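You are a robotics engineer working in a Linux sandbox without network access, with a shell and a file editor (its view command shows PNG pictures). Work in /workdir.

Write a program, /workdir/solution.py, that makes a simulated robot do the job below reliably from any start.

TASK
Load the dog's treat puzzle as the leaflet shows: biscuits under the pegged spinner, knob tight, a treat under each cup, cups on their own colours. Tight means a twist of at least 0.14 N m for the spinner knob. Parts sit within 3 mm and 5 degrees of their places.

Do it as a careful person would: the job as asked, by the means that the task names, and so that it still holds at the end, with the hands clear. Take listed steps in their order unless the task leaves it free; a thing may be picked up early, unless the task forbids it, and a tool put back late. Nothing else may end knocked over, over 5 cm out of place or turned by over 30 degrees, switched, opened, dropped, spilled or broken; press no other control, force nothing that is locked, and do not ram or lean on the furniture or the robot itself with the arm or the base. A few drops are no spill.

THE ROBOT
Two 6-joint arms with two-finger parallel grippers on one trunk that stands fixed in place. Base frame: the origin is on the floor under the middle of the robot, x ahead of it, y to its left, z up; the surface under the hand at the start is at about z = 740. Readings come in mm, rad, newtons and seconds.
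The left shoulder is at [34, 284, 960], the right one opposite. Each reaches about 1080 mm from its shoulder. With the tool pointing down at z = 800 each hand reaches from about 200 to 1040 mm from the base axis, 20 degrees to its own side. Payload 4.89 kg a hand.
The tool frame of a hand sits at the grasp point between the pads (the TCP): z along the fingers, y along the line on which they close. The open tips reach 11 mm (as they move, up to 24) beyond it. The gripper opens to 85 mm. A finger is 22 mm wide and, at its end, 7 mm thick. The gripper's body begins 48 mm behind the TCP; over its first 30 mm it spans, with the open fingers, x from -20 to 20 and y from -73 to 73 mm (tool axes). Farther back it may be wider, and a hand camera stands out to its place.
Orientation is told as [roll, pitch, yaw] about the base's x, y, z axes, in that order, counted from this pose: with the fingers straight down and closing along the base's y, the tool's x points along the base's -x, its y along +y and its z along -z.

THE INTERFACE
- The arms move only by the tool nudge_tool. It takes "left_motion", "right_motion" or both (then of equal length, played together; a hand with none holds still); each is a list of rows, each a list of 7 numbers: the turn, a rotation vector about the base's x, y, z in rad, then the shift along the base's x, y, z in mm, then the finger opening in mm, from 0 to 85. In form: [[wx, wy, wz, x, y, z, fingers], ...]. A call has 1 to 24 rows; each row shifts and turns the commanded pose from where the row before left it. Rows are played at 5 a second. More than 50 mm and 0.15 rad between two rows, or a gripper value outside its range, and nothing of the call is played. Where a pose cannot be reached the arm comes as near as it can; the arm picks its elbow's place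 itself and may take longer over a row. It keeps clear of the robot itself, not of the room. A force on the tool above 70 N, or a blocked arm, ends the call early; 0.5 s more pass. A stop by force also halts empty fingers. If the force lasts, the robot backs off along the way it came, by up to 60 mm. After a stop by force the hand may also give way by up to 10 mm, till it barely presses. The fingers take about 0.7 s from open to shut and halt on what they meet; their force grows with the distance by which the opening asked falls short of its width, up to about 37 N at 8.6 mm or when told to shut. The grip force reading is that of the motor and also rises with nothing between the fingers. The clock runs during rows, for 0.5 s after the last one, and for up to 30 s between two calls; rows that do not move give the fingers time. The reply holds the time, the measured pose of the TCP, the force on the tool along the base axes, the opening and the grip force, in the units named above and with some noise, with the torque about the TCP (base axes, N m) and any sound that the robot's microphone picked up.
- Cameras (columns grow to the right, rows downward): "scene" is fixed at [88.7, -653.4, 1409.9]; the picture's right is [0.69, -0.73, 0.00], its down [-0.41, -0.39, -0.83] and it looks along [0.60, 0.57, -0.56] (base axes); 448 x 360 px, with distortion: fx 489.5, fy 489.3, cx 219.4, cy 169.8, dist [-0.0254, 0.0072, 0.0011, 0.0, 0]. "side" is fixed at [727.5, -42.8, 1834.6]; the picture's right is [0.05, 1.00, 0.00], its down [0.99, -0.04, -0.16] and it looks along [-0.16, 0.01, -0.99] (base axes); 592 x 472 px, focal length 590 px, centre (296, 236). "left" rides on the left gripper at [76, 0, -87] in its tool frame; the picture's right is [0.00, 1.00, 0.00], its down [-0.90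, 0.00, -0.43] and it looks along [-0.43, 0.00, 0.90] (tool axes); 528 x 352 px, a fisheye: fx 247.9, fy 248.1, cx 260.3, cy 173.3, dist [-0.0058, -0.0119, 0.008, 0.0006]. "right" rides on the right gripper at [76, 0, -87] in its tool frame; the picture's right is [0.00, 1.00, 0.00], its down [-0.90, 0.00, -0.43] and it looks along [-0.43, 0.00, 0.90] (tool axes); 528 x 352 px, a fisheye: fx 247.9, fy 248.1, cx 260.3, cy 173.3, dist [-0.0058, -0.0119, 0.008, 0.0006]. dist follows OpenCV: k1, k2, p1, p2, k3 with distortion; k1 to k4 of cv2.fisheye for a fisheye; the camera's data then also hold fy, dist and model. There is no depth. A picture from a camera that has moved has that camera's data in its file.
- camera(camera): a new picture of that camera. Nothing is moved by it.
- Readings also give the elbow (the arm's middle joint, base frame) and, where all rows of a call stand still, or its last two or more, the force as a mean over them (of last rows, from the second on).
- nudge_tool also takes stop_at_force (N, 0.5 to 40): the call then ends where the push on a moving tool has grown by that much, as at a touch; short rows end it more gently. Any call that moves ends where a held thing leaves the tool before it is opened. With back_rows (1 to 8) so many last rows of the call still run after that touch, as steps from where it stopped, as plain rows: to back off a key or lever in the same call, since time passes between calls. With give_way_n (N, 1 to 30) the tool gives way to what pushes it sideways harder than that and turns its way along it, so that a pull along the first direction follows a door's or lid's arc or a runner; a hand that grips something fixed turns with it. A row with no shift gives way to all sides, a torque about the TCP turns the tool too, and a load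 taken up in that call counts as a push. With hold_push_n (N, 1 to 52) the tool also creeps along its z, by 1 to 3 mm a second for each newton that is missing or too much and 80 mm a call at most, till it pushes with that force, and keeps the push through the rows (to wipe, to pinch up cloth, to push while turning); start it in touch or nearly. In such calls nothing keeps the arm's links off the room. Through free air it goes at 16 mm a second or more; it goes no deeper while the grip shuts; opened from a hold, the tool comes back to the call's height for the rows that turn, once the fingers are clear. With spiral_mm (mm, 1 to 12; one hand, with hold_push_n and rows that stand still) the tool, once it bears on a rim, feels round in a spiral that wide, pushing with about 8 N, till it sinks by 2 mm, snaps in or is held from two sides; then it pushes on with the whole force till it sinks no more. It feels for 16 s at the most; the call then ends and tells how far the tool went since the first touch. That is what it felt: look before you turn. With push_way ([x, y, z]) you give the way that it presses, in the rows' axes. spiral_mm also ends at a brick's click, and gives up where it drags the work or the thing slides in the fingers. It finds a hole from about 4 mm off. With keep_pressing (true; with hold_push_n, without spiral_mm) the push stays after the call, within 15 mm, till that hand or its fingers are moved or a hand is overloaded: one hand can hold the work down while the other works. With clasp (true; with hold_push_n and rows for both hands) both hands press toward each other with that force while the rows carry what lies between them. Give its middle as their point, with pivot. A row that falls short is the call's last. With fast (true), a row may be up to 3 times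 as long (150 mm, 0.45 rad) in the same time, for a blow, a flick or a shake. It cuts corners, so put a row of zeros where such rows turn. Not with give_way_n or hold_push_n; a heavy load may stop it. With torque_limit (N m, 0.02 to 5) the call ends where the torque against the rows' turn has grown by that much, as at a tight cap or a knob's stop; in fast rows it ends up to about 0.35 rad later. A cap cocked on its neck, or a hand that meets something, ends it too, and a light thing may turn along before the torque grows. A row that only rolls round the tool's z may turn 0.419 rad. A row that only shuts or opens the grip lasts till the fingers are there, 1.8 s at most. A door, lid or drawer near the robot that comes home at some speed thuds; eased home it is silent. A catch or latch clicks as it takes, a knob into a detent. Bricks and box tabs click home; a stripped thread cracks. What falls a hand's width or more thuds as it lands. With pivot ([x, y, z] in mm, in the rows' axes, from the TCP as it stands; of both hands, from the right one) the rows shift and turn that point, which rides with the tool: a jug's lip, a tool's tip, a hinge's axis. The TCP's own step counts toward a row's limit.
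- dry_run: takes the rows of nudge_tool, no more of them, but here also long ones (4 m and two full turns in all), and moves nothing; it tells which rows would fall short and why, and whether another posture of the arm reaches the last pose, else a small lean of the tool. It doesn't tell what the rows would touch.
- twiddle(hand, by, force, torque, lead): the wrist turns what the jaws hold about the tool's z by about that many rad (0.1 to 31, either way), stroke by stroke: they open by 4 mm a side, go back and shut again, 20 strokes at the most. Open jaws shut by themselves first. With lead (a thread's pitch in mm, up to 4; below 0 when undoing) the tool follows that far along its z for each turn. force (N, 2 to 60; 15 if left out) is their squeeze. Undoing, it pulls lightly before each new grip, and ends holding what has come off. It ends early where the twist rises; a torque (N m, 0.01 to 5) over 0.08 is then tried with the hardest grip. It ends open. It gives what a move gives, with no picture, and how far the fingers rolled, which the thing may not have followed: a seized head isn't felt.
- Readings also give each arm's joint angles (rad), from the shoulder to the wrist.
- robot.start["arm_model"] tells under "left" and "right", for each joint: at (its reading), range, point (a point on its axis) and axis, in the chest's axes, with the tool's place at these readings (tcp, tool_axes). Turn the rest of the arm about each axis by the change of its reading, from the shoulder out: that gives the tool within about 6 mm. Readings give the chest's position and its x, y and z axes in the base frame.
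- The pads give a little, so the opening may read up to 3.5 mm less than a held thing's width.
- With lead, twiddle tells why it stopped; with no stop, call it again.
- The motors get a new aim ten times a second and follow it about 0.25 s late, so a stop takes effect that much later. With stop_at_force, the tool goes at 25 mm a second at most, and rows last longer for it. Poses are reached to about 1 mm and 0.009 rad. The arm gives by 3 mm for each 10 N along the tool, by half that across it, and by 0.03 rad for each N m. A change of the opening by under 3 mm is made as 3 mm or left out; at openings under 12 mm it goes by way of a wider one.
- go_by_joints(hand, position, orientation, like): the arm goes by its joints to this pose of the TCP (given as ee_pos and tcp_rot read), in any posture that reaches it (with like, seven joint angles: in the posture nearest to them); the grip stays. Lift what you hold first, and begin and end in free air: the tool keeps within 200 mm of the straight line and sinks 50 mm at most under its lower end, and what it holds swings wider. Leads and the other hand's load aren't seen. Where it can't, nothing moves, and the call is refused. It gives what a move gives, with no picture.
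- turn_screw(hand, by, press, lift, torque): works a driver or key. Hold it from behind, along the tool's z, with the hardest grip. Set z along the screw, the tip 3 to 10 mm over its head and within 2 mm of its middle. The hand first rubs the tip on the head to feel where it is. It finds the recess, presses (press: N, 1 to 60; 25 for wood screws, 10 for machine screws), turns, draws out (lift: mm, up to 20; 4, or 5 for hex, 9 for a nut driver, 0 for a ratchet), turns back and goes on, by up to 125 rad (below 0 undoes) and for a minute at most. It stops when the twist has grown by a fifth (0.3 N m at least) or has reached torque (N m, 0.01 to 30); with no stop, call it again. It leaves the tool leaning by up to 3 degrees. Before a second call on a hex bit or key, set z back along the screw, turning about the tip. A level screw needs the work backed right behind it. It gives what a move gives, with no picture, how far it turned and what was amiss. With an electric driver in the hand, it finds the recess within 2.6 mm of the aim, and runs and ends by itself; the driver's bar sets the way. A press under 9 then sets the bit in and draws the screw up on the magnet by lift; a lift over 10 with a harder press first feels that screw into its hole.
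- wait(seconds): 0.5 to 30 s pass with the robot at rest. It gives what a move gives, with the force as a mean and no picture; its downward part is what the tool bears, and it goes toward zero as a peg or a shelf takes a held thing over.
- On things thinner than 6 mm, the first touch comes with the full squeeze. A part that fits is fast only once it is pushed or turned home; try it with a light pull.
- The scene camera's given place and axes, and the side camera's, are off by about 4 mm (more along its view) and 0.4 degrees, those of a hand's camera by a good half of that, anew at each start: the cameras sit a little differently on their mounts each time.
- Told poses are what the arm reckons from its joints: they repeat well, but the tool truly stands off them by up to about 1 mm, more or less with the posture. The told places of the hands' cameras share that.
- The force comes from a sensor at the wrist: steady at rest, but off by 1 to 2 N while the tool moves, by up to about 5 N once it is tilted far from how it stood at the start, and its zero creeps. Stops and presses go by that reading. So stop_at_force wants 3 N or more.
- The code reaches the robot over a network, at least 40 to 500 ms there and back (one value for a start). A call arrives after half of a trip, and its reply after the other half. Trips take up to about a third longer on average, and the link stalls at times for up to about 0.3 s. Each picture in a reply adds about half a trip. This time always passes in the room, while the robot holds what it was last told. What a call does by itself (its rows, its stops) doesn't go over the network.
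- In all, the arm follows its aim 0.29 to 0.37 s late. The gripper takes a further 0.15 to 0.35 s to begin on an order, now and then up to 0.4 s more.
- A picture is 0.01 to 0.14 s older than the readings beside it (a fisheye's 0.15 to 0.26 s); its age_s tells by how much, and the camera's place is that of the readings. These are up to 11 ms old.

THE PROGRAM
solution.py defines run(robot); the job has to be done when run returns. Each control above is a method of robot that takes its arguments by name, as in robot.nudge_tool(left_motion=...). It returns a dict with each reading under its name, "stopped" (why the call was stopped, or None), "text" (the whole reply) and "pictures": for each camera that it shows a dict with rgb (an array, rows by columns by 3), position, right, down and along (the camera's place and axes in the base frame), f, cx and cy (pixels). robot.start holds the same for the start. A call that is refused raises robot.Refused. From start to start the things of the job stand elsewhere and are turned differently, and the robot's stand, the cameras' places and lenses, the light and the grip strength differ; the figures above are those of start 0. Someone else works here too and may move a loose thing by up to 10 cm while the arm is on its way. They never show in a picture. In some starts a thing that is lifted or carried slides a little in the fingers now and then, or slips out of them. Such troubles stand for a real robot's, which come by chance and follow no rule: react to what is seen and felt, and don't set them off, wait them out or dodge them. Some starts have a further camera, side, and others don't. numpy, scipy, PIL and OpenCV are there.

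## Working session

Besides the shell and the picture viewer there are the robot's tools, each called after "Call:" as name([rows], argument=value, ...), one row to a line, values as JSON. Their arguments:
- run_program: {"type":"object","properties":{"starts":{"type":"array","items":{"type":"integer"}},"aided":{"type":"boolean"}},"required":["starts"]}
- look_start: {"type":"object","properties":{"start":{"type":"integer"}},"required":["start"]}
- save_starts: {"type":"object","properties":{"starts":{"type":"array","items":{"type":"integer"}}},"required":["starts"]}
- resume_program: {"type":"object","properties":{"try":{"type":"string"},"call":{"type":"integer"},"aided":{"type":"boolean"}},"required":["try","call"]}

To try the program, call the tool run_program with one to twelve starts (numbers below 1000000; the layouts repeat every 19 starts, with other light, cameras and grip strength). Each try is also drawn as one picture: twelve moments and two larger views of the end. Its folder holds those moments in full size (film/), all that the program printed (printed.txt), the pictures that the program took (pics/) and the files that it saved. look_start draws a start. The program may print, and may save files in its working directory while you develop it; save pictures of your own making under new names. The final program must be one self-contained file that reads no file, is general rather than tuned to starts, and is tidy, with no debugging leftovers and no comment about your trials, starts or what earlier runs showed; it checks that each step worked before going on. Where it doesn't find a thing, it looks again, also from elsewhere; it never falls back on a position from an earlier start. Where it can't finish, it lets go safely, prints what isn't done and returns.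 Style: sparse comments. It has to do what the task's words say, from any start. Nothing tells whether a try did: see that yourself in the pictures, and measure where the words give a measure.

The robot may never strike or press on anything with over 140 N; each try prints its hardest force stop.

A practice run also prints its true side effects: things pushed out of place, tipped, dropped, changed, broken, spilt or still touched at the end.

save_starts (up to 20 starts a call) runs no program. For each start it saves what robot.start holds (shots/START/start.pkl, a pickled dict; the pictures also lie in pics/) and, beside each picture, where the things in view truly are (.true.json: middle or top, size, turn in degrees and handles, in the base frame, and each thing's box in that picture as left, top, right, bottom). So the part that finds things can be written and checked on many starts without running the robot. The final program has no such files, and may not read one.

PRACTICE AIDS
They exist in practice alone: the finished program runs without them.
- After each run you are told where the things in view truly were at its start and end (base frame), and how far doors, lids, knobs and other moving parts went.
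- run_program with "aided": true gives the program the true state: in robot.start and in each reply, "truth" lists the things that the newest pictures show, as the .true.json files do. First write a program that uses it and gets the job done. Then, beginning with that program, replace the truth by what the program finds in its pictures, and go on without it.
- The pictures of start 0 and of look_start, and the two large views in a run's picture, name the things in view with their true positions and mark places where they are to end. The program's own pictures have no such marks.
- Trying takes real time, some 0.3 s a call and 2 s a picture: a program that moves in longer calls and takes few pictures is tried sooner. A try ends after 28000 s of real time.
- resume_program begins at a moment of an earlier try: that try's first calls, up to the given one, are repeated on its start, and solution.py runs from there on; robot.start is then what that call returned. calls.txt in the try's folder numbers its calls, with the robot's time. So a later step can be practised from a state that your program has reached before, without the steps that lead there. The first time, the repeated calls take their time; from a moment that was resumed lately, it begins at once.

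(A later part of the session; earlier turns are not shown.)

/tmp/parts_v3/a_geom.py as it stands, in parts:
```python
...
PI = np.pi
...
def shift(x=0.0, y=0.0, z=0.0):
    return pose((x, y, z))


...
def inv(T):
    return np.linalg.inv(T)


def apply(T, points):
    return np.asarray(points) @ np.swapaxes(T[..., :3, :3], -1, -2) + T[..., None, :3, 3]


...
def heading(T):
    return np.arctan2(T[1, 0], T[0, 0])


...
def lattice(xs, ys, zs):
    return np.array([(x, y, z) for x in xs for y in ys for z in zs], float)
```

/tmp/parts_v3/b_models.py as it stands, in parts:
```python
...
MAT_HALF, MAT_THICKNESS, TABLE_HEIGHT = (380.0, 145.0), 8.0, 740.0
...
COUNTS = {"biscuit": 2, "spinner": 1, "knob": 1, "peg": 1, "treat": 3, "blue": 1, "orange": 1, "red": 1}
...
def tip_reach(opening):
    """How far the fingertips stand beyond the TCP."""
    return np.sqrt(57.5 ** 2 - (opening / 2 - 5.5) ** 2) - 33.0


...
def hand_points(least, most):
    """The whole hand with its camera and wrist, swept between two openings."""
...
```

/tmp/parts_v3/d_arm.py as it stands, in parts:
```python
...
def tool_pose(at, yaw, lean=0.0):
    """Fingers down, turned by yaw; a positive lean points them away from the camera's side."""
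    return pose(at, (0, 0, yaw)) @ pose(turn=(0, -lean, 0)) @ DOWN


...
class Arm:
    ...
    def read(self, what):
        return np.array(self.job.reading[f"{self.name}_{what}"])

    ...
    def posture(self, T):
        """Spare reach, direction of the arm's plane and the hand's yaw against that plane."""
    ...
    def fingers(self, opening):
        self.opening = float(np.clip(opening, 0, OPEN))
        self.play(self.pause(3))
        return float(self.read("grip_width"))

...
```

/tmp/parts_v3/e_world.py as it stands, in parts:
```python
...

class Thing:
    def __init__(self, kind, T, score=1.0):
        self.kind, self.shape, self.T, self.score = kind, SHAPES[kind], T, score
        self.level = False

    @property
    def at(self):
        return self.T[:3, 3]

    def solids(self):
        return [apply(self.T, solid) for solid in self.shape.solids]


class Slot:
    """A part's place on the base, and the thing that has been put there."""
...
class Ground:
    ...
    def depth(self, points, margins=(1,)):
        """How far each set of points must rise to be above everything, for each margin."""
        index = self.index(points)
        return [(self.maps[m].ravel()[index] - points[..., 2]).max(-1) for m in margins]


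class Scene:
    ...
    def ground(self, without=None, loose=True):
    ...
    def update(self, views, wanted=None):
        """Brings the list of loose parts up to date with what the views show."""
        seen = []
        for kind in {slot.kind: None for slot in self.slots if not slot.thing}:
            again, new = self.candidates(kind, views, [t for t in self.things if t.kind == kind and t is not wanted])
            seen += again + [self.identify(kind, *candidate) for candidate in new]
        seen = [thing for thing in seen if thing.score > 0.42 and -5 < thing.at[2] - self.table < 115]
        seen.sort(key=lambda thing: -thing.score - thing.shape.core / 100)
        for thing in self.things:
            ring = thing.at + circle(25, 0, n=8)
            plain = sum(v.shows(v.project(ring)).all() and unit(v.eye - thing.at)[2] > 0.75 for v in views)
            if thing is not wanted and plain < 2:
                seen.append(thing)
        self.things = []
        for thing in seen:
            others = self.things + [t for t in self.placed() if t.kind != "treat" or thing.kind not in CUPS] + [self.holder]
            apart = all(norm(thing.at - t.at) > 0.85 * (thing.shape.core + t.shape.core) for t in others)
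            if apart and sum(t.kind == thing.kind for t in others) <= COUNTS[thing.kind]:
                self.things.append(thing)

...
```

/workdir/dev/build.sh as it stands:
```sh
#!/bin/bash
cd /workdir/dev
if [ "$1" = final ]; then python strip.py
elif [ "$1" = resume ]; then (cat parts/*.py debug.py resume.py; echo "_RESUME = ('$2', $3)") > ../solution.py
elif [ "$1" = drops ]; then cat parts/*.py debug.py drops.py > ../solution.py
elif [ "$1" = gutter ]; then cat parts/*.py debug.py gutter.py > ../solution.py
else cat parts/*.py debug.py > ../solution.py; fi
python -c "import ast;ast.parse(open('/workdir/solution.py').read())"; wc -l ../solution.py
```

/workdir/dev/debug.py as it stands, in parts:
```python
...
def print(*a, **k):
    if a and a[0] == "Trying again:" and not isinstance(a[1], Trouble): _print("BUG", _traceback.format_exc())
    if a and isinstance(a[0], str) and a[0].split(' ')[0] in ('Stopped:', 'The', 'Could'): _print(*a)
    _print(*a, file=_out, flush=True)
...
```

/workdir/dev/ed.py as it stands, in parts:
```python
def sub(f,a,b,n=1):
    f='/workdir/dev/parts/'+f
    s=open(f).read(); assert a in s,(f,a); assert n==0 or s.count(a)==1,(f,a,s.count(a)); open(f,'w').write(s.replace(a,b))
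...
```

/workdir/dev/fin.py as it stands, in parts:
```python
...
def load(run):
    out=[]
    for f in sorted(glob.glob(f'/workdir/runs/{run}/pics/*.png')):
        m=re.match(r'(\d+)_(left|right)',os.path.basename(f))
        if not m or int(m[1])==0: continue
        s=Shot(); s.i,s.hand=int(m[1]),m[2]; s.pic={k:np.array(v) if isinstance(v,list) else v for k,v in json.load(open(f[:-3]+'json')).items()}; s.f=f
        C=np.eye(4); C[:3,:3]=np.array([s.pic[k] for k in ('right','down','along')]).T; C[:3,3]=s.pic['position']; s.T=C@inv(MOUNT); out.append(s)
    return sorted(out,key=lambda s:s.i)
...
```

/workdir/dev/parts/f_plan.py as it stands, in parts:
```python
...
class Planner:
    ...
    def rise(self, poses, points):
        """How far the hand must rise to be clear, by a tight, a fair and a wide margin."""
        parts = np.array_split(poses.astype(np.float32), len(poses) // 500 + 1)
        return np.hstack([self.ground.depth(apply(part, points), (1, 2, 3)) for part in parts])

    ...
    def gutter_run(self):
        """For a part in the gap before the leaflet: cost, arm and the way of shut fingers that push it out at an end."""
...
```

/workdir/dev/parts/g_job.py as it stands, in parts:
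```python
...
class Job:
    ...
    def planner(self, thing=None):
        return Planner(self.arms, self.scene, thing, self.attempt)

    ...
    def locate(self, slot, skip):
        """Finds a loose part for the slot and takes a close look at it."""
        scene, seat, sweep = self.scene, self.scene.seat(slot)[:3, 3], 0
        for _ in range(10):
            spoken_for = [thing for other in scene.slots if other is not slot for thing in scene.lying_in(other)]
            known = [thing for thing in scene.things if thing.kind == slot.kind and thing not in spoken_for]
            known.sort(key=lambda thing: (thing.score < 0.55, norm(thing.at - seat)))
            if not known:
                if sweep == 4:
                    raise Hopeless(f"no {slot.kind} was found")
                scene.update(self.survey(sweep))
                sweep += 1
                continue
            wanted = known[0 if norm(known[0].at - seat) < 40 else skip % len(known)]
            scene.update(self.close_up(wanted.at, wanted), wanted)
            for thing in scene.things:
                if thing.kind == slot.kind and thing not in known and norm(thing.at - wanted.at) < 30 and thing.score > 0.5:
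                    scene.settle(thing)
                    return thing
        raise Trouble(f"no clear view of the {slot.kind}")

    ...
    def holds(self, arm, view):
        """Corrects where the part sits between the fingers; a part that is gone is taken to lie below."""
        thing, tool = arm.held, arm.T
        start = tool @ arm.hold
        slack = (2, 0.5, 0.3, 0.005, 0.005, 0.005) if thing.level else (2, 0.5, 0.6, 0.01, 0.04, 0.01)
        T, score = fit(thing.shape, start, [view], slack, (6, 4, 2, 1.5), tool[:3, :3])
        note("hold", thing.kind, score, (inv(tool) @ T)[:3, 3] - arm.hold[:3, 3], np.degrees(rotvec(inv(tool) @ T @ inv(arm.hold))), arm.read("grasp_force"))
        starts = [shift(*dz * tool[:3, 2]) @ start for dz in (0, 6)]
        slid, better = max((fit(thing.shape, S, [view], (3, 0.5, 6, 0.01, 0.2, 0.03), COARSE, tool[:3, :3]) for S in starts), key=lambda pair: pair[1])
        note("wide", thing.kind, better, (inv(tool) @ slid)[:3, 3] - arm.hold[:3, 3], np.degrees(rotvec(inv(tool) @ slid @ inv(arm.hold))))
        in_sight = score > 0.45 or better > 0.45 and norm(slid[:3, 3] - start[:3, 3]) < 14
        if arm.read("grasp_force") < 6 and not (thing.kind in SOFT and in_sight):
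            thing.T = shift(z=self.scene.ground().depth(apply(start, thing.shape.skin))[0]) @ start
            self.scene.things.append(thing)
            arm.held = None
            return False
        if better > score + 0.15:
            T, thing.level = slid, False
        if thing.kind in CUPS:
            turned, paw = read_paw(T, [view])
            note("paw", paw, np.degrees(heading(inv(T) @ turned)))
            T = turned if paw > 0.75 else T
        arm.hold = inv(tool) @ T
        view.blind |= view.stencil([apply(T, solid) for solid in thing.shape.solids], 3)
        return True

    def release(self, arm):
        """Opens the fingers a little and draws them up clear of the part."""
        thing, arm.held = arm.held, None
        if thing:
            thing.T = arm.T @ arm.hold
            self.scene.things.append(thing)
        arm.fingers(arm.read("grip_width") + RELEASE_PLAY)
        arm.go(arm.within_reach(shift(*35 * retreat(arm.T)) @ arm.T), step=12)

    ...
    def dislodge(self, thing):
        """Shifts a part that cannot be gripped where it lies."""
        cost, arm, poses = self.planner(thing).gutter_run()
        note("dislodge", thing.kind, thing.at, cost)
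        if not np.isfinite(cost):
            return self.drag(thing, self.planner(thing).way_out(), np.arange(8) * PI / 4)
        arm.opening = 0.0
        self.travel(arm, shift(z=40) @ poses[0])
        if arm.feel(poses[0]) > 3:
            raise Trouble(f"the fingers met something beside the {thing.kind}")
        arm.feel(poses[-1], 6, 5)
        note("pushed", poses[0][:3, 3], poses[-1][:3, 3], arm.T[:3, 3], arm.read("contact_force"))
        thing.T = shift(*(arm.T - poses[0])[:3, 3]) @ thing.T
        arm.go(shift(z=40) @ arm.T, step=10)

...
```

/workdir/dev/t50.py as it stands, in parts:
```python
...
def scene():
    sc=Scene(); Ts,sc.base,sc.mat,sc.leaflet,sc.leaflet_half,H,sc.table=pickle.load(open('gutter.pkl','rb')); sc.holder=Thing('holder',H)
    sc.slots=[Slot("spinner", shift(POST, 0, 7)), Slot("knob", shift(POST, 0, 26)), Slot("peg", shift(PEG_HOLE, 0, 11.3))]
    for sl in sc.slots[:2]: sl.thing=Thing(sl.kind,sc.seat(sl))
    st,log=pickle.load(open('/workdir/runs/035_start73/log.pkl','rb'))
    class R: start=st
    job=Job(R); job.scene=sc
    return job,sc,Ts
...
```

```bash
cd /workdir/dev && cat > t55.py <<'EOF'
import sys,glob,pickle,numpy as np
np.set_printoptions(suppress=True,precision=1,linewidth=200)
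for f in sorted(glob.glob('/workdir/dev/parts/*.py')): exec(compile(open(f).read(),f,'exec'))
def build(c):
    class R: start=c['start']
    job=Job(R); sc=job.scene
    sc.base,sc.mat,sc.leaflet,sc.leaflet_half,H,sc.table=c['fix']; sc.holder=Thing('holder',H)
    sc.slots=[]
    for k,l,T in c['placed']:
        s=Slot(k,l); s.thing=Thing(k,T) if T is not None else None; sc.slots.append(s)
    t=Thing(*c['thing']); sc.things=[Thing(*x) for x in c['things']]+[t]; job.attempt=c['attempt']
    return job,sc,t
if __name__=='__main__':
  for f in sorted(glob.glob('/tmp/dis_*.pkl')):
    for c in pickle.load(open(f,'rb')):
        job,sc,t=build(c); P=job.planner(t)
        print(f[-12:],c['i'],t.kind,t.at,'leaflet',(inv(sc.mat)@sc.leaflet)[:3,3],'cost',P.gutter_run()[0],'near',[(o.kind,o.at) for o in sc.things if o is not t and apply(inv(sc.mat),[o.at])[0,1]>90])
        leaflet,end=sc.leaflet,sc.leaflet_half+45
        x,y,_=apply(inv(leaflet)@t.T,t.shape.points).T
        o=[]
        for way,across,lean in product((-1,1),(-12,-22),(0,0.3,0.55)):
            start=(way*x).min()-16
            tips=apply(leaflet,lattice(way*np.linspace(start,end,30),[across],[MAT_THICKNESS+2+11*lean]))
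            poses=np.array([tool_pose(tip,heading(leaflet)+PI/2,lean) for tip in tips])@shift(z=-tip_reach(0))
            o.append(f"{way},{across},{lean}:sp{max(a.posture(poses)[0].min() for a in job.arms):.0f} r{P.rise(poses,hand_points(0,0))[0].max():.1f}")
        print('    ',' | '.join(o))
EOF
python t55.py
```

```text
start101.pkl 87 biscuit [935.6 104.8 748. ] leaflet [ 59.8 171.7  -8. ] cost inf near [('spinner', array([898.5, 384. , 755.9])), ('treat', array([ 868.7, -292.7,  755.3])), ('red', array([ 917.1, -247.7,  767.6])), ('knob', array([ 964.6, -186. ,  753.6])), ('biscuit', array([937.2, 103. , 768.7]))]
     -1,-12,0:sp-21 r35.0 | -1,-12,0.3:sp49 r32.8 | -1,-12,0.55:sp95 r32.5 | -1,-22,0:sp-12 r34.9 | -1,-22,0.3:sp58 r32.8 | -1,-22,0.55:sp104 r32.5 | 1,-12,0:sp-119 r37.3 | 1,-12,0.3:sp-55 r37.3 | 1,-12,0.55:sp-14 r37.0 | 1,-22,0:sp-110 r37.3 | 1,-22,0.3:sp-46 r37.3 | 1,-22,0.55:sp-6 r37.0
_start93.pkl 279 peg [935.3 149.7 750.4] leaflet [-15.3 169.2  -8. ] cost inf near [('treat', array([ 919.6, -138.9,  757.9])), ('peg', array([941.4, 164.8, 765.8]))]
     -1,-12,0:sp-7 r40.0 | -1,-12,0.3:sp65 r38.3 | -1,-12,0.55:sp112 r36.8 | -1,-22,0:sp3 r40.0 | -1,-22,0.3:sp75 r35.1 | -1,-22,0.55:sp121 r31.1 | 1,-12,0:sp-117 r40.0 | 1,-12,0.3:sp-53 r38.3 | 1,-12,0.55:sp-12 r36.8 | 1,-22,0:sp-108 r40.0 | 1,-22,0.3:sp-45 r35.1 | 1,-22,0.55:sp-4 r31.1
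_start93.pkl 287 peg [935.3 149.4 750. ] leaflet [-15.3 169.2  -8. ] cost inf near [('treat', array([ 919.6, -138.9,  757.9])), ('peg', array([941.4, 164.8, 765.8]))]
     -1,-12,0:sp-7 r40.0 | -1,-12,0.3:sp65 r38.3 | -1,-12,0.55:sp111 r36.8 | -1,-22,0:sp3 r40.0 | -1,-22,0.3:sp74 r35.1 | -1,-22,0.55:sp121 r31.1 | 1,-12,0:sp-117 r40.0 | 1,-12,0.3:sp-53 r38.3 | 1,-12,0.55:sp-12 r36.8 | 1,-22,0:sp-108 r40.0 | 1,-22,0.3:sp-45 r35.1 | 1,-22,0.55:sp-4 r31.1
_start93.pkl 299 peg [935.8 149.8 749.6] leaflet [-15.3 169.2  -8. ] cost 8.702612127141743 near [('treat', array([ 919.6, -138.9,  757.9]))]
     -1,-12,0:sp-7 r-1.8 | -1,-12,0.3:sp65 r-1.9 | -1,-12,0.55:sp112 r24.4 | -1,-22,0:sp3 r-1.8 | -1,-22,0.3:sp75 r-1.9 | -1,-22,0.55:sp121 r24.4 | 1,-12,0:sp-117 r17.1 | 1,-12,0.3:sp-53 r17.1 | 1,-12,0.55:sp-12 r24.4 | 1,-22,0:sp-108 r17.1 | 1,-22,0.3:sp-45 r17.1 | 1,-22,0.55:sp-4 r24.4
_start93.pkl 313 peg [939.9 184.3 747.4] leaflet [-15.3 169.2  -8. ] cost 8.932414069654882 near [('treat', array([ 919.6, -138.9,  757.9]))]
     -1,-12,0:sp5 r-1.9 | -1,-12,0.3:sp78 r-1.9 | -1,-12,0.55:sp125 r24.4 | -1,-22,0:sp14 r-1.9 | -1,-22,0.3:sp87 r-1.9 | -1,-22,0.55:sp134 r24.4 | 1,-12,0:sp-117 r17.1 | 1,-12,0.3:sp-53 r17.1 | 1,-12,0.55:sp-12 r24.4 | 1,-22,0:sp-108 r17.1 | 1,-22,0.3:sp-45 r17.1 | 1,-22,0.55:sp-4 r24.4
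_start93.pkl 327 peg [943.2 216.2 747.3] leaflet [-15.3 169.2  -8. ] cost 9.146422132634626 near [('treat', array([ 919.6, -138.9,  757.9]))]
     -1,-12,0:sp14 r-1.9 | -1,-12,0.3:sp88 r-1.9 | -1,-12,0.55:sp136 r24.3 | -1,-22,0:sp24 r-1.9 | -1,-22,0.3:sp97 r-1.9 | -1,-22,0.55:sp145 r24.3 | 1,-12,0:sp-117 r17.1 | 1,-12,0.3:sp-53 r17.1 | 1,-12,0.55:sp-12 r24.4 | 1,-22,0:sp-108 r17.1 | 1,-22,0.3:sp-45 r17.1 | 1,-22,0.55:sp-4 r24.4
_start93.pkl 336 peg [941.  417.6 747.7] leaflet [-15.3 169.2  -8. ] cost inf near [('treat', array([ 919.6, -138.9,  757.9]))]
     -1,-12,0:sp49 r-1.9 | -1,-12,0.3:sp126 r-2.0 | -1,-12,0.55:sp177 r-2.2 | -1,-22,0:sp59 r-1.9 | -1,-22,0.3:sp136 r-2.0 | -1,-22,0.55:sp187 r-2.2 | 1,-12,0:sp-117 r17.1 | 1,-12,0.3:sp-53 r17.1 | 1,-12,0.55:sp-12 r24.4 | 1,-22,0:sp-108 r17.1 | 1,-22,0.3:sp-45 r17.1 | 1,-22,0.55:sp-4 r24.4
_start94.pkl 66 biscuit [988.7 -29.1 748.2] leaflet [  0.2 172.   -8. ] cost inf near [('biscuit', array([986.4, -39.6, 766.5])), ('treat', array([ 955.9, -282.7,  756.7]))]
     -1,-12,0:sp-126 r35.8 | -1,-12,0.3:sp-59 r35.8 | -1,-12,0.55:sp-15 r35.5 | -1,-22,0:sp-117 r35.8 | -1,-22,0.3:sp-50 r32.5 | -1,-22,0.55:sp-7 r29.8 | 1,-12,0:sp-100 r35.8 | 1,-12,0.3:sp-31 r35.8 | 1,-12,0.55:sp13 r35.5 | 1,-22,0:sp-91 r35.8 | 1,-22,0.3:sp-22 r32.5 | 1,-22,0.55:sp22 r29.8
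_start94.pkl 74 biscuit [988.4 -29.3 748.2] leaflet [  0.2 172.   -8. ] cost inf near [('biscuit', array([986.4, -39.6, 766.5])), ('treat', array([ 955.9, -282.7,  756.7]))]
     -1,-12,0:sp-126 r35.8 | -1,-12,0.3:sp-59 r35.8 | -1,-12,0.55:sp-15 r35.5 | -1,-22,0:sp-117 r35.8 | -1,-22,0.3:sp-50 r32.5 | -1,-22,0.55:sp-7 r29.8 | 1,-12,0:sp-100 r35.8 | 1,-12,0.3:sp-31 r35.8 | 1,-12,0.55:sp13 r35.5 | 1,-22,0:sp-91 r35.8 | 1,-22,0.3:sp-22 r32.5 | 1,-22,0.55:sp22 r29.8
_start94.pkl 203 knob [991.7 -29.4 751.8] leaflet [  0.2 172.   -8. ] cost inf near [('treat', array([ 955.9, -282.7,  756.7]))]
     -1,-12,0:sp-123 r-0.6 | -1,-12,0.3:sp-55 r-6.9 | -1,-12,0.55:sp-12 r1.7 | -1,-22,0:sp-114 r-1.9 | -1,-22,0.3:sp-47 r-2.0 | -1,-22,0.55:sp-3 r13.8 | 1,-12,0:sp-98 r-0.5 | 1,-12,0.3:sp-29 r-6.9 | 1,-12,0.55:sp16 r1.7 | 1,-22,0:sp-89 r16.5 | 1,-22,0.3:sp-20 r16.4 | 1,-22,0.55:sp25 r13.8
_start94.pkl 400 orange [985.2 -95.5 766.9] leaflet [  0.2 172.   -8. ] cost inf near [('orange', array([984. , -61. , 772.1]))]
     -1,-12,0:sp-160 r47.3 | -1,-12,0.3:sp-95 r47.3 | -1,-12,0.55:sp-53 r47.0 | -1,-22,0:sp-151 r47.3 | -1,-22,0.3:sp-86 r47.3 | -1,-22,0.55:sp-45 r47.0 | 1,-12,0:sp-75 r47.3 | 1,-12,0.3:sp-5 r47.3 | 1,-12,0.55:sp41 r47.0 | 1,-22,0:sp-66 r47.3 | 1,-22,0.3:sp5 r47.3 | 1,-22,0.55:sp50 r47.0
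_start94.pkl 409 orange [987.5 -94.5 765.1] leaflet [  0.2 172.   -8. ] cost inf near [('orange', array([984. , -61. , 772.1]))]
     -1,-12,0:sp-159 r47.3 | -1,-12,0.3:sp-94 r47.3 | -1,-12,0.55:sp-52 r47.0 | -1,-22,0:sp-150 r47.3 | -1,-22,0.3:sp-85 r47.3 | -1,-22,0.55:sp-43 r47.0 | 1,-12,0:sp-75 r47.3 | 1,-12,0.3:sp-4 r47.3 | 1,-12,0.55:sp41 r47.0 | 1,-22,0:sp-66 r47.3 | 1,-22,0.3:sp5 r47.3 | 1,-22,0.55:sp51 r47.0
_start94.pkl 418 orange [989.3 -97.7 764.8] leaflet [  0.2 172.   -8. ] cost inf near [('orange', array([984. , -61. , 772.1]))]
     -1,-12,0:sp-159 r47.3 | -1,-12,0.3:sp-94 r47.3 | -1,-12,0.55:sp-52 r47.0 | -1,-22,0:sp-150 r47.3 | -1,-22,0.3:sp-85 r47.3 | -1,-22,0.55:sp-44 r47.0 | 1,-12,0:sp-73 r47.3 | 1,-12,0.3:sp-2 r47.3 | 1,-12,0.55:sp44 r47.0 | 1,-22,0:sp-63 r47.3 | 1,-22,0.3:sp7 r47.3 | 1,-22,0.55:sp53 r47.0
_start94.pkl 427 orange [ 990.6 -108.5  764.5] leaflet [  0.2 172.   -8. ] cost inf near [('orange', array([984. , -61. , 772.1]))]
     -1,-12,0:sp-164 r47.3 | -1,-12,0.3:sp-100 r47.3 | -1,-12,0.55:sp-58 r47.0 | -1,-22,0:sp-156 r47.3 | -1,-22,0.3:sp-91 r47.3 | -1,-22,0.55:sp-50 r47.0 | 1,-12,0:sp-68 r47.3 | 1,-12,0.3:sp3 r47.3 | 1,-12,0.55:sp49 r47.0 | 1,-22,0:sp-59 r47.3 | 1,-22,0.3:sp12 r47.3 | 1,-22,0.55:sp58 r47.0
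_start98.pkl 215 peg [974.6  42.4 755.9] leaflet [ 42.7 170.8  -8. ] cost inf near [('blue', array([ 927.6, -326.8,  766.6])), ('peg', array([985.5,  48.1, 763.8]))]
     -1,-12,0:sp-91 r39.4 | -1,-12,0.3:sp-22 r39.3 | -1,-12,0.55:sp22 r39.1 | -1,-22,0:sp-82 r39.4 | -1,-22,0.3:sp-13 r37.7 | -1,-22,0.55:sp31 r36.2 | 1,-12,0:sp-126 r39.4 | 1,-12,0.3:sp-59 r39.3 | 1,-12,0.55:sp-15 r39.1 | 1,-22,0:sp-117 r39.4 | 1,-22,0.3:sp-50 r37.7 | 1,-22,0.55:sp-6 r36.2
_start98.pkl 223 peg [974.2  42.6 756.6] leaflet [ 42.7 170.8  -8. ] cost inf near [('blue', array([ 927.6, -326.8,  766.6])), ('peg', array([985.5,  48.1, 763.8]))]
     -1,-12,0:sp-91 r39.4 | -1,-12,0.3:sp-22 r39.3 | -1,-12,0.55:sp22 r39.1 | -1,-22,0:sp-82 r39.4 | -1,-22,0.3:sp-13 r37.7 | -1,-22,0.55:sp31 r36.2 | 1,-12,0:sp-127 r39.4 | 1,-12,0.3:sp-59 r39.3 | 1,-12,0.55:sp-15 r39.1 | 1,-22,0:sp-118 r39.4 | 1,-22,0.3:sp-50 r37.7 | 1,-22,0.55:sp-6 r36.2
```

```bash
cd /workdir/dev && cat > /tmp/e.py <<'EOF'
from ed import *
sub('e_world.py', '''class Thing:
    def __init__''', '''class Thing:
    """A part at a pose; a score of 0 means that it is only presumed to lie there."""

    def __init__''')
sub('e_world.py', "[t for t in self.things if t.kind == kind and t is not wanted])", "[t for t in self.things if t.kind == kind and t.score and t is not wanted])")
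sub('e_world.py', '''        for thing in self.things:
            ring =''', '''        for thing in sorted(self.things, key=lambda thing: not thing.score):
            ring =''')
sub('e_world.py', "if apart and sum(t.kind == thing.kind for t in others) <= COUNTS[thing.kind]:", "if apart and sum(t.kind == thing.kind for t in others) < COUNTS[thing.kind] + (thing.score > 0):")
sub('g_job.py', "known.sort(key=lambda thing: (thing.score < 0.55,", "known.sort(key=lambda thing: (0 < thing.score < 0.55,")
sub('g_job.py', "            thing.T = shift(z=self.scene.ground().depth(apply(start, thing.shape.skin))[0]) @ start\n", "            thing.T, thing.score = shift(z=self.scene.ground().depth(apply(start, thing.shape.skin))[0]) @ start, 0.0\n")
sub('g_job.py', '''            thing.T = arm.T @ arm.hold
            self.scene.things.append(thing)
        arm.fingers(arm.read''', '''            thing.T, thing.score = arm.T @ arm.hold, 0.0
            self.scene.things.append(thing)
        arm.fingers(arm.read''')
sub('g_job.py', "        thing.T = shift(*(arm.T - poses[0])[:3, 3]) @ thing.T\n", "        thing.T, thing.score = shift(*(arm.T - poses[0])[:3, 3]) @ thing.T, 0.0\n")
EOF
PYTHONPATH=. python /tmp/e.py; ./build.sh gutter; grep -n "score" parts/e_world.py parts/g_job.py parts/f_plan.py | grep -v note; sed -n 248,300p ../runs/038_start93/notes.txt >/dev/null; grep -n -A40 "pushed \[937.12" ../runs/038_start93/notes.txt | cut -c1-200
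```

```text
1700 ../solution.py
parts/e_world.py:4:    """A part at a pose; a score of 0 means that it is only presumed to lie there."""
parts/e_world.py:6:    def __init__(self, kind, T, score=1.0):
parts/e_world.py:7:        self.kind, self.shape, self.T, self.score = kind, SHAPES[kind], T, score
parts/e_world.py:58:        base, score = best_rectangle(views, (140, 88), top, lambda c: likeness(c, "base"), np.arange(0, PI, 0.05))
parts/e_world.py:59:        if score < 0.3:
parts/e_world.py:83:        T, score = max((fit(SHAPES["leaflet"], foot @ shift(x), views, FLAT, COARSE) for x in (-30, 0, 30)), key=lambda p: p[1])
parts/e_world.py:85:        self.leaflet, self.leaflet_half = (T @ shift(y=-5), 215) if score > 0.45 else (foot @ shift(y=-14), 290)
parts/e_world.py:122:        T, score = fit(self.base_shape, self.base, views, (30, 30, 0.5) + FLAT[3:], (8, 4, 2, 1.5), covers=covers)
parts/e_world.py:124:        if score > 0.55:
parts/e_world.py:126:        return score > 0.55
parts/e_world.py:206:        T, score = recognise(kind, at, views, unrest)
parts/e_world.py:210:        return Thing(kind, T, score)
parts/e_world.py:216:            again, new = self.candidates(kind, views, [t for t in self.things if t.kind == kind and t.score and t is not wanted])
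parts/e_world.py:218:        seen = [thing for thing in seen if thing.score > 0.42 and -5 < thing.at[2] - self.table < 115]
parts/e_world.py:219:        seen.sort(key=lambda thing: -thing.score - thing.shape.core / 100)
parts/e_world.py:220:        for thing in sorted(self.things, key=lambda thing: not thing.score):
parts/e_world.py:229:            if apart and sum(t.kind == thing.kind for t in others) < COUNTS[thing.kind] + (thing.score > 0):
parts/g_job.py:90:        base, score = fit(scene.base_shape, raised(scene.base, top), views, FLAT, (10, 6, 3, 2, 1.5, 1.5), calibrate=True)
parts/g_job.py:92:        if score < 0.5:
parts/g_job.py:124:            known.sort(key=lambda thing: (0 < thing.score < 0.55, norm(thing.at - seat)))
parts/g_job.py:134:                if thing.kind == slot.kind and thing not in known and norm(thing.at - wanted.at) < 30 and thing.score > 0.5:
parts/g_job.py:146:        T, score = fit(thing.shape, thing.T, [arm.look()], (5, 5, 0.02, 2e-4, 2e-4, 0.1), (8, 5, 3, 2, 1.5))
parts/g_job.py:148:        if score < 0.4 or norm(T[:3, 3] - thing.at) > 6:
parts/g_job.py:197:        T, score = fit(thing.shape, start, [view], slack, (6, 4, 2, 1.5), tool[:3, :3])
parts/g_job.py:202:        in_sight = score > 0.45 or better > 0.45 and norm(slid[:3, 3] - start[:3, 3]) < 14
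parts/g_job.py:204:            thing.T, thing.score = shift(z=self.scene.ground().depth(apply(start, thing.shape.skin))[0]) @ start, 0.0
parts/g_job.py:208:        if better > score + 0.15:
parts/g_job.py:222:            thing.T, thing.score = arm.T @ arm.hold, 0.0
parts/g_job.py:357:        thing.T, thing.score = shift(*(arm.T - poses[0])[:3, 3]) @ thing.T, 0.0
parts/g_job.py:380:        T, score = max((fit(shape, seat @ spin(a), views, slack, (8, 5, 3, 2, 1.5), ground=ground) for a in turns), key=lambda pair: pair[1])
parts/g_job.py:383:        if score < 0.45 or abs(off[2, 3]) > 2.8 or off[2, 2] < np.cos(0.1) or norm(off[:2, 3]) > 5:
280:pushed [937.12 175.14 773.8 ] [934.81 385.58 773.88] [937.1 386.6 773.4] [-0.1 -0.5 -0.6]
281-  [pic 101 call 334 left] peg [941, 416, 748] y-179 t90
282-  [pic 102 call 336 left] 
283-  seen peg [941.   417.55 747.67] 0.0 0.88
284-dislodge peg [941.   417.55 747.67] inf
285-drag touch -0.68 [-0.4 -0.1  0.9]
286-  [pic 103 call 343 left] peg [956, 416, 748] y1 t90
287-  [pic 104 call 345 left] 
288-  seen peg [956.46 417.57 747.  ] -0.01 0.9
289-move peg left 30.01 relay 9 False [  0.    22.71 -14.48] [-0.   -0.96 -0.27]
290-  [pic 105 call 347 left] 
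291-pregrasp peg 0.89 [-0.06 -0.96 -0.  ] -0.58
292-grip peg 5.0 9.2 [ 0.05  0.25 -0.29] 23.1
293-  [pic 106 call 355 left] peg [849, 453, 781] y-180 t89
294-hold peg 0.82 [-0.65  0.33 -0.28] [ 0.02 -1.8  -0.08] 23.6
295-wide peg 0.9 [-0.93  0.31  0.19] [ 0.03 -4.32 -0.73]
296-  [pic 107 call 361 left] peg [849, 451, 756] y179 t90
297-  [pic 108 call 363 left] 
298-base 0.9 [0.38 0.42 0.19] -0.01
299-seated peg 0.0 [-0.  0.  0.] [-0.  0.  0.]
300-seated spinner 0.9 [-0.45  0.02  0.41] [-0.19  0.04 -0.22]
301-  [pic 109 call 365 left] 
302-  [pic 110 call 367 left] 
303-base 0.86 [ 0.26 -0.39 -0.07] -0.02
304-seated peg 0.0 [0. 0. 0.] [ 0.  0. -0.]
305-seated spinner 0.88 [-0.52  0.19  0.73] [-0.21  0.18 -0.26]
306-  [pic 111 call 369 left] 
307-  [pic 112 call 371 left] 
308-  seen peg [849.51 452.16 755.15] -0.0 0.73
309-move peg left 11.32 direct 16 False [ 4.87 18.16 32.99] [-0.15 -0.55 -0.83]
310-  [pic 113 call 374 left] 
311-pregrasp peg 0.95 [-1.31  0.06 -0.  ] 0.64
312-grip peg 5.0 16.0 [-0.28  0.05 -0.18] 22.5
313-  [pic 114 call 382 left] peg [859, 146, 830] y171 t1
314-hold peg 0.94 [-0.14  0.09 -0.07] [ 0.28 -0.86 -0.19] 22.6
315-wide peg 0.96 [ 0.09  0.15 -0.41] [ 0.15 -1.58 -0.89]
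316-base 0.97 [-1.39 -0.02  0.22] -0.04
317-  [pic 115 call 384 left] peg [744, 177, 829] y171 t1
318-hold peg 0.96 [ 0.33  0.08 -0.14] [ 0.15 -0.23 -0.1 ] 22.0
319-wide peg 0.97 [ 0.98  0.11 -1.12] [ 0.09 -1.45 -0.55]
320-base 0.87 [ 1.2  -0.09  0.67] -0.3
```

Call:
run_program(starts=[93,94,98,97,100,95], aided=true)

```text
start 93: the program ran to its end; ended at 1221 s after 560 calls; force stops 0; side effects: none; picture: runs/039_start93/film.png
truly, at the start (base frame, mm): treat puzzle base middle [790.0, 110.0, 775.0], turned -90.0 degrees; bone biscuit middle [650.0, 388.0, 756.0], turned 65.0 degrees; bone biscuit middle [712.0, 489.0, 756.0], turned -134.0 degrees; bone spinner middle [828.0, 476.0, 755.0], turned -132.0 degrees; lock peg middle [921.0, 152.0, 772.0], turned 99.0 degrees; round treat middle [919.0, -138.0, 756.0], turned 53.0 degrees; red paw cup middle [761.0, -277.0, 765.0], turned -166.0 degrees; round treat middle [828.0, -122.0, 756.0], turned 171.0 degrees; orange paw cup middle [649.0, 41.0, 766.0], turned 136.0 degrees; round treat middle [727.0, -214.0, 756.0], turned 149.0 degrees; blue paw cup middle [627.0, -124.0, 764.0], turned -17.0 degrees; spinner knob middle [837.0, 342.0, 759.0], turned 70.0 degrees; grey feeding mat middle [780.0, 110.0, 754.0], turned -90.0 degrees
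truly, at the end (base frame, mm): treat puzzle base middle [790.0, 110.0, 775.0], turned -90.0 degrees; bone biscuit middle [790.0, 206.0, 766.0], turned 0.0 degrees; bone biscuit middle [790.0, 93.0, 766.0], turned 179.0 degrees; bone spinner middle [791.0, 150.0, 783.0], turned 90.0 degrees; lock peg middle [791.0, 117.0, 787.0], turned -153.0 degrees; round treat middle [790.0, 12.0, 784.0], turned 56.0 degrees; red paw cup middle [735.0, 12.0, 794.0], turned -91.0 degrees; round treat middle [847.0, 12.0, 784.0], turned 173.0 degrees; orange paw cup middle [790.0, 12.0, 794.0], turned -89.0 degrees; round treat middle [735.0, 12.0, 784.0], turned 176.0 degrees; blue paw cup middle [846.0, 12.0, 794.0], turned -91.0 degrees; spinner knob middle [790.0, 150.0, 802.0], turned 159.0 degrees
The puzzle is loaded.
calls 560 pics 150

start 94: the program ran to its end; ended at 1528 s after 645 calls; force stops 0; side effects: none; picture: runs/039_start94/film.png
truly, at the start (base frame, mm): treat puzzle base middle [840.0, -40.0, 775.0], turned -90.0 degrees; bone biscuit middle [973.0, -64.0, 756.0], turned 103.0 degrees; bone biscuit middle [756.0, 282.0, 756.0], turned 66.0 degrees; bone spinner middle [890.0, 285.0, 755.0], turned -120.0 degrees; lock peg middle [792.0, -414.0, 772.0], turned 124.0 degrees; round treat middle [675.0, -304.0, 748.0], turned 105.0 degrees; red paw cup middle [844.0, -397.0, 766.0], turned -100.0 degrees; round treat middle [674.0, -169.0, 751.0], turned -53.0 degrees; orange paw cup middle [689.0, -110.0, 766.0], turned -90.0 degrees; round treat middle [956.0, -282.0, 756.0], turned -147.0 degrees; blue paw cup middle [788.0, -295.0, 766.0], turned 171.0 degrees; spinner knob middle [809.0, 139.0, 759.0], turned 14.0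 degrees
truly, at the end (base frame, mm): treat puzzle base middle [840.0, -40.0, 775.0], turned -90.0 degrees; bone biscuit middle [839.0, -57.0, 766.0], turned -179.0 degrees; bone biscuit middle [840.0, 55.0, 766.0], turned 0.0 degrees; bone spinner middle [841.0, 0.0, 783.0], turned 90.0 degrees; lock peg middle [792.0, -414.0, 772.0], turned 124.0 degrees; round treat middle [675.0, -304.0, 748.0], turned 105.0 degrees; red paw cup middle [844.0, -397.0, 766.0], turned -100.0 degrees; round treat middle [673.0, -170.0, 751.0], turned -53.0 degrees; orange paw cup middle [689.0, -110.0, 766.0], turned -90.0 degrees; round treat middle [956.0, -282.0, 756.0], turned -147.0 degrees; blue paw cup middle [788.0, -295.0, 766.0], turned 171.0 degrees; spinner knob middle [990.0, 14.0, 751.0], turned 54.0 degrees
Stopped: the knob could not be put in its place. Not done: knob, peg, treat, treat, treat, blue, orange, red.
calls 645 pics 172

start 98: the program ran to its end; ended at 764 s after 319 calls; force stops 0; side effects: none; picture: runs/039_start98/film.png
truly, at the start (base frame, mm): treat puzzle base middle [841.0, 3.0, 775.0], turned -90.0 degrees; bone biscuit middle [791.0, 231.0, 756.0], turned -165.0 degrees; bone biscuit middle [956.0, 314.0, 756.0], turned -130.0 degrees; bone spinner middle [679.0, 214.0, 754.0], turned -92.0 degrees; lock peg middle [963.0, 134.0, 772.0], turned 178.0 degrees; round treat middle [687.0, -294.0, 756.0], turned 180.0 degrees; red paw cup middle [702.0, -102.0, 766.0], turned 72.0 degrees; round treat middle [902.0, -206.0, 756.0], turned -113.0 degrees; orange paw cup middle [717.0, -362.0, 766.0], turned 162.0 degrees; round treat middle [721.0, -10.0, 756.0], turned 37.0 degrees; blue paw cup middle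 [929.0, -327.0, 766.0], turned 35.0 degrees; spinner knob middle [713.0, 93.0, 759.0], turned 13.0 degrees; grey feeding mat middle [831.0, 3.0, 754.0], turned -90.0 degrees
truly, at the end (base frame, mm): treat puzzle base middle [841.0, 3.0, 775.0], turned -90.0 degrees; bone biscuit middle [841.0, 99.0, 766.0], turned 180.0 degrees; bone biscuit middle [841.0, -12.0, 766.0], turned 180.0 degrees; bone spinner middle [841.0, 43.0, 783.0], turned -90.0 degrees; lock peg middle [994.0, 79.0, 748.0], turned -177.0 degrees; round treat middle [687.0, -294.0, 756.0], turned 180.0 degrees; red paw cup middle [702.0, -102.0, 766.0], turned 72.0 degrees; round treat middle [902.0, -206.0, 756.0], turned -113.0 degrees; orange paw cup middle [717.0, -362.0, 766.0], turned 162.0 degrees; round treat middle [721.0, -10.0, 756.0], turned 37.0 degrees; blue paw cup middle [929.0, -327.0, 766.0], turned 35.0 degrees; spinner knob middle [841.0, 43.0, 802.0], turned 34.0 degrees
Stopped: the peg could not be put in its place. Not done: peg, treat, treat, treat, blue, orange, red.
calls 319 pics 101

start 97: the program ran to its end; ended at 1157 s after 541 calls; force stops 0; side effects: none; picture: runs/039_start97/film.png
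truly, at the start (base frame, mm): treat puzzle base middle [698.0, 93.0, 775.0], turned 90.0 degrees; bone biscuit middle [821.0, 324.0, 756.0], turned -133.0 degrees; bone biscuit middle [580.0, 283.0, 756.0], turned 115.0 degrees; bone spinner middle [728.0, 333.0, 755.0], turned -91.0 degrees; lock peg middle [798.0, -224.0, 772.0], turned 74.0 degrees; round treat middle [820.0, 118.0, 756.0], turned 29.0 degrees; red paw cup middle [720.0, -180.0, 766.0], turned -160.0 degrees; round treat middle [531.0, -230.0, 756.0], turned 171.0 degrees; orange paw cup middle [701.0, -93.0, 766.0], turned 97.0 degrees; round treat middle [648.0, -116.0, 756.0], turned -55.0 degrees; blue paw cup middle [755.0, -302.0, 766.0], turned -142.0 degrees; spinner knob middle [567.0, 80.0, 759.0], turned -153.0 degrees; grey feeding mat middle [679.0, 71.0, 754.0], turned -91.0 degrees
truly, at the end (base frame, mm): treat puzzle base middle [698.0, 93.0, 775.0], turned 90.0 degrees; bone biscuit middle [698.0, 109.0, 766.0], turned 179.0 degrees; bone biscuit middle [697.0, -3.0, 766.0], turned -1.0 degrees; bone spinner middle [697.0, 52.0, 783.0], turned 90.0 degrees; lock peg middle [697.0, 84.0, 787.0], turned 145.0 degrees; round treat middle [644.0, 191.0, 784.0], turned 25.0 degrees; red paw cup middle [754.0, 190.0, 794.0], turned 90.0 degrees; round treat middle [754.0, 189.0, 784.0], turned -155.0 degrees; orange paw cup middle [699.0, 190.0, 794.0], turned 90.0 degrees; round treat middle [699.0, 191.0, 784.0], turned -83.0 degrees; blue paw cup middle [645.0, 191.0, 794.0], turned 89.0 degrees; spinner knob middle [698.0, 53.0, 802.0], turned -148.0 degrees
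The puzzle is loaded.
calls 541 pics 149

start 100: the program ran to its end; ended at 621 s after 292 calls; force stops 0; side effects: none; picture: runs/039_start100/film.png
truly, at the start (base frame, mm): treat puzzle base middle [790.0, 47.0, 775.0], turned -90.0 degrees; bone biscuit middle [633.0, 206.0, 755.0], turned -136.0 degrees; bone biscuit middle [704.0, 403.0, 756.0], turned 11.0 degrees; bone spinner middle [738.0, 283.0, 755.0], turned -102.0 degrees; lock peg middle [917.0, -99.0, 772.0], turned 0.0 degrees; round treat middle [915.0, -58.0, 756.0], turned -34.0 degrees; red paw cup middle [797.0, -310.0, 766.0], turned 60.0 degrees; round treat middle [621.0, 118.0, 750.0], turned -89.0 degrees; orange paw cup middle [778.0, -157.0, 766.0], turned 96.0 degrees; round treat middle [875.0, -296.0, 756.0], turned 49.0 degrees; blue paw cup middle [652.0, -273.0, 766.0], turned 32.0 degrees; spinner knob middle [916.0, 19.0, 759.0], turned 155.0 degrees; grey feeding mat middle [780.0, 47.0, 754.0], turned -90.0 degrees
truly, at the end (base frame, mm): treat puzzle base middle [790.0, 47.0, 775.0], turned -90.0 degrees; bone biscuit middle [935.0, -21.0, 748.0], turned -90.0 degrees; bone biscuit middle [791.0, 144.0, 766.0], turned 180.0 degrees; bone spinner middle [738.0, 283.0, 755.0], turned -102.0 degrees; lock peg middle [917.0, -99.0, 772.0], turned 0.0 degrees; round treat middle [915.0, -58.0, 756.0], turned -34.0 degrees; red paw cup middle [797.0, -310.0, 766.0], turned 60.0 degrees; round treat middle [621.0, 118.0, 750.0], turned -89.0 degrees; orange paw cup middle [778.0, -157.0, 766.0], turned 96.0 degrees; round treat middle [875.0, -296.0, 756.0], turned 49.0 degrees; blue paw cup middle [652.0, -273.0, 766.0], turned 32.0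 degrees; spinner knob middle [916.0, 19.0, 759.0], turned 155.0 degrees
Stopped: the biscuit could not be put in its place. Not done: biscuit, spinner, knob, peg, treat, treat, treat, blue, orange, red.
calls 292 pics 96

start 95: the program ran to its end; ended at 1163 s after 495 calls; force stops 0; side effects: none; picture: runs/039_start95/film.png
truly, at the start (base frame, mm): treat puzzle base middle [690.0, -40.0, 775.0], turned -90.0 degrees; bone biscuit middle [562.0, -99.0, 756.0], turned 149.0 degrees; bone biscuit middle [675.0, 147.0, 756.0], turned -22.0 degrees; bone spinner middle [778.0, 268.0, 755.0], turned -32.0 degrees; lock peg middle [772.0, -321.0, 772.0], turned 72.0 degrees; round treat middle [652.0, -267.0, 756.0], turned 178.0 degrees; red paw cup middle [644.0, -350.0, 766.0], turned -5.0 degrees; round treat middle [540.0, -16.0, 756.0], turned 131.0 degrees; orange paw cup middle [753.0, -408.0, 766.0], turned -141.0 degrees; round treat middle [547.0, -295.0, 756.0], turned -47.0 degrees; blue paw cup middle [517.0, -165.0, 762.0], turned -33.0 degrees; spinner knob middle [759.0, 147.0, 759.0], turned -111.0 degrees; grey feeding mat middle [680.0, -40.0, 754.0], turned -90.0 degrees; treat puzzle leaflet middle [944.0, -30.0, 873.0], turned -90.0 degrees
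truly, at the end (base frame, mm): treat puzzle base middle [690.0, -40.0, 775.0], turned -90.0 degrees; bone biscuit middle [690.0, -55.0, 766.0], turned 178.0 degrees; bone biscuit middle [691.0, 58.0, 766.0], turned 178.0 degrees; bone spinner middle [690.0, 0.0, 783.0], turned -90.0 degrees; lock peg middle [690.0, -31.0, 787.0], turned -30.0 degrees; round treat middle [744.0, -138.0, 784.0], turned -165.0 degrees; red paw cup middle [636.0, -138.0, 794.0], turned -90.0 degrees; round treat middle [634.0, -139.0, 784.0], turned -58.0 degrees; orange paw cup middle [691.0, -138.0, 794.0], turned -90.0 degrees; round treat middle [690.0, -137.0, 784.0], turned -67.0 degrees; blue paw cup middle [745.0, -137.0, 794.0], turned -90.0 degrees; spinner knob middle [690.0, 0.0, 802.0], turned 1.0 degrees
The puzzle is loaded.
calls 495 pics 139
```

```bash
cd /workdir && for s in 94 98 100; do echo "== $s"; grep -E "DROP|dislodge|pushed|Trying|Stopped|^move|drag touch" runs/039_start$s/notes.txt | cut -c1-110 | awk '{k=$1 $2; if(k!=p || n<1) print; n=(k==p)?n+1:0; p=k}' | tail -42 ; done
```

```text
== 94
drag touch -0.66 [-1.4 -0.8  0.7]
dislodge knob [992.27  61.97 754.7 ] inf
drag touch -0.34 [-1.  -0.3  0.8]
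dislodge knob [993.33  60.85 755.59] inf
drag touch -1.23 [-1.4 -0.9  1. ]
dislodge knob [991.48  60.04 756.02] inf
drag touch -1.54 [-1.5 -0.4  1. ]
dislodge knob [990.48  36.24 751.6 ] inf
drag touch -1.27 [-1.5 -0.6  1.6]
dislodge knob [989.41  40.12 751.51] inf
drag touch -1.21 [-1.6 -0.7  0.9]
dislodge knob [990.1   44.26 751.  ] inf
drag touch -0.51 [-1.4 -0.4  1.2]
dislodge knob [989.92  38.51 751.71] inf
drag touch -1.78 [-1.  -0.5  1.4]
dislodge knob [991.89  33.   751.4 ] inf
drag touch -1.46 [-0.9 -0.5  1.8]
dislodge knob [990.3   31.18 751.62] inf
drag touch -1.91 [-1.1 -0.8  1.8]
dislodge knob [990.38  28.16 751.78] inf
drag touch -1.97 [-0.6 -0.7  2. ]
dislodge knob [990.5   25.07 751.27] inf
drag touch -1.74 [-1.  -0.6  0.5]
dislodge knob [990.15  29.33 751.84] inf
drag touch -2.0 [-1.8 -0.6  1.9]
dislodge knob [991.17  32.29 751.73] inf
drag touch -2.11 [-0.6 -0.6  2.8]
dislodge knob [991.55  34.74 751.54] inf
drag touch -1.76 [-1.4 -0.9  2.8]
dislodge knob [990.27  39.26 752.28] inf
drag touch -2.12 [-0.9 -0.4  3.1]
dislodge knob [989.53  42.55 751.95] inf
drag touch -2.14 [-1.7 -1.1  1.3]
dislodge knob [990.28  35.06 751.64] inf
drag touch -1.52 [-0.5 -0.6  1.4]
dislodge knob [991.31  31.36 751.56] inf
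drag touch -2.16 [-0.3 -0.6  2.3]
dislodge knob [992.49  25.03 751.23] inf
drag touch -1.23 [-0.9 -0.2  1. ]
dislodge knob [989.63  22.1  752.02] inf
drag touch -1.89 [-0.6 -0.5  2. ]
Stopped: the knob could not be put in its place. Not done: knob, peg, treat, treat, treat, blue, orange, red.
== 98
move biscuit left 6.99 direct 45.7 True [ 0.    0.   23.32] [ 0.  0. -1.]
drag touch -0.55 [0.1 0.5 1.2]
move biscuit left 7.41 direct 45.7 True [ 0.    0.   23.32] [ 0.  0. -1.]
drag touch -0.39 [-0.9  0.5  1.4]
move spinner left 2.71 direct 36 False [ 2.71 -0.   17.92] [-0.15  0.   -0.99]
move knob left 1.59 direct 29.8 True [ 0.    0.   18.73] [ 0.  0. -1.]
DROP knob [992.35  81.03 780.4 ] [ 0.64  0.09 -0.76]
Trying again: test drop
dislodge knob [989.17  77.41 757.04] inf
drag touch -1.66 [-1.2 -0.1  1.2]
dislodge knob [989.45  73.41 758.67] inf
drag touch -2.48 [-1.8 -0.7  2.3]
move knob left 22.73 relay 29.8 False [-16.46  -4.41 -16.1 ] [0.65 0.17 0.74]
move knob left 8.98 relay 29.8 False [ 0.    9.16 15.89] [-0.   -0.56 -0.83]
Trying again: the knob did not come up
move knob left 2.32 direct 29.8 True [ 0.    0.   18.73] [ 0.  0. -1.]
move peg left 2.51 direct 16 True [-1.03  0.59 29.97] [ 0.26 -0.15 -0.96]
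DROP peg [992.24  58.64 779.48] [ 0.37 -0.32 -0.87]
Trying again: test drop
dislodge peg [993.03  79.93 748.45] inf
Trying again: no way to get at the peg
dislodge peg [993.26  80.01 747.7 ] inf
Trying again: no way to get at the peg
dislodge peg [993.28  79.93 747.62] inf
Trying again: no way to get at the peg
dislodge peg [993.15  80.06 748.66] inf
Trying again: no way to get at the peg
dislodge peg [993.36  80.32 748.12] inf
Trying again: no way to get at the peg
dislodge peg [992.89  80.08 748.31] inf
Trying again: no way to get at the peg
dislodge peg [993.95  80.6  747.98] inf
Trying again: no way to get at the peg
dislodge peg [993.05  80.23 747.89] inf
Trying again: no way to get at the peg
Stopped: the peg could not be put in its place. Not done: peg, treat, treat, treat, blue, orange, red.
== 100
dislodge biscuit [934.93 -22.48 748.39] inf
Trying again: no way to get at the biscuit
move biscuit left 7.46 direct 45.7 True [ 0.    0.   21.82] [ 0.  0. -1.]
dislodge biscuit [935.64 -22.24 747.86] inf
Trying again: no way to get at the biscuit
dislodge biscuit [935.23 -22.23 747.86] inf
Trying again: no way to get at the biscuit
dislodge biscuit [934.84 -22.58 748.49] inf
Trying again: no way to get at the biscuit
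dislodge biscuit [935.26 -22.62 747.86] inf
Trying again: no way to get at the biscuit
dislodge biscuit [935.26 -22.72 747.86] inf
drag touch -0.46 [0.6 0.  1.3]
dislodge biscuit [935.87 -22.09 747.98] inf
drag touch -2.87 [ 0.5 -0.3  0.8]
dislodge biscuit [935.52 -22.43 749.08] inf
drag touch -3.72 [ 0.2 -0.2  0.2]
dislodge biscuit [935.39 -21.74 748.96] inf
drag touch -3.04 [ 0.4 -0.1  0.1]
dislodge biscuit [935.61 -21.87 748.25] inf
drag touch -3.55 [ 0.3  0.1 -0.1]
dislodge biscuit [935.25 -20.95 749.39] inf
drag touch -3.65 [-0.1 -0.2  0.5]
dislodge biscuit [935.24 -20.36 749.05] inf
drag touch -4.06 [ 0.  -0.3  0.3]
dislodge biscuit [934.95 -20.   748.68] inf
drag touch -3.72 [0.2 0.5 0.1]
dislodge biscuit [935.49 -20.3  748.74] inf
drag touch -3.31 [ 0.4 -0.3  0.6]
dislodge biscuit [935.13 -19.47 748.87] inf
drag touch -2.94 [ 0.  -0.2  0.7]
dislodge biscuit [934.19 -18.73 748.3 ] inf
drag touch -2.1 [0.5 0.1 3.1]
dislodge biscuit [936.04 -19.72 747.67] inf
drag touch -3.03 [0.4 0.  1.6]
dislodge biscuit [934.04 -20.83 748.6 ] inf
Trying again: no way to get at the biscuit
dislodge biscuit [933.05 -20.41 749.91] inf
Trying again: no way to get at the biscuit
dislodge biscuit [934.57 -21.3  747.86] inf
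Trying again: no way to get at the biscuit
Stopped: the biscuit could not be put in its place. Not done: biscuit, spinner, knob, peg, treat, treat, treat
```

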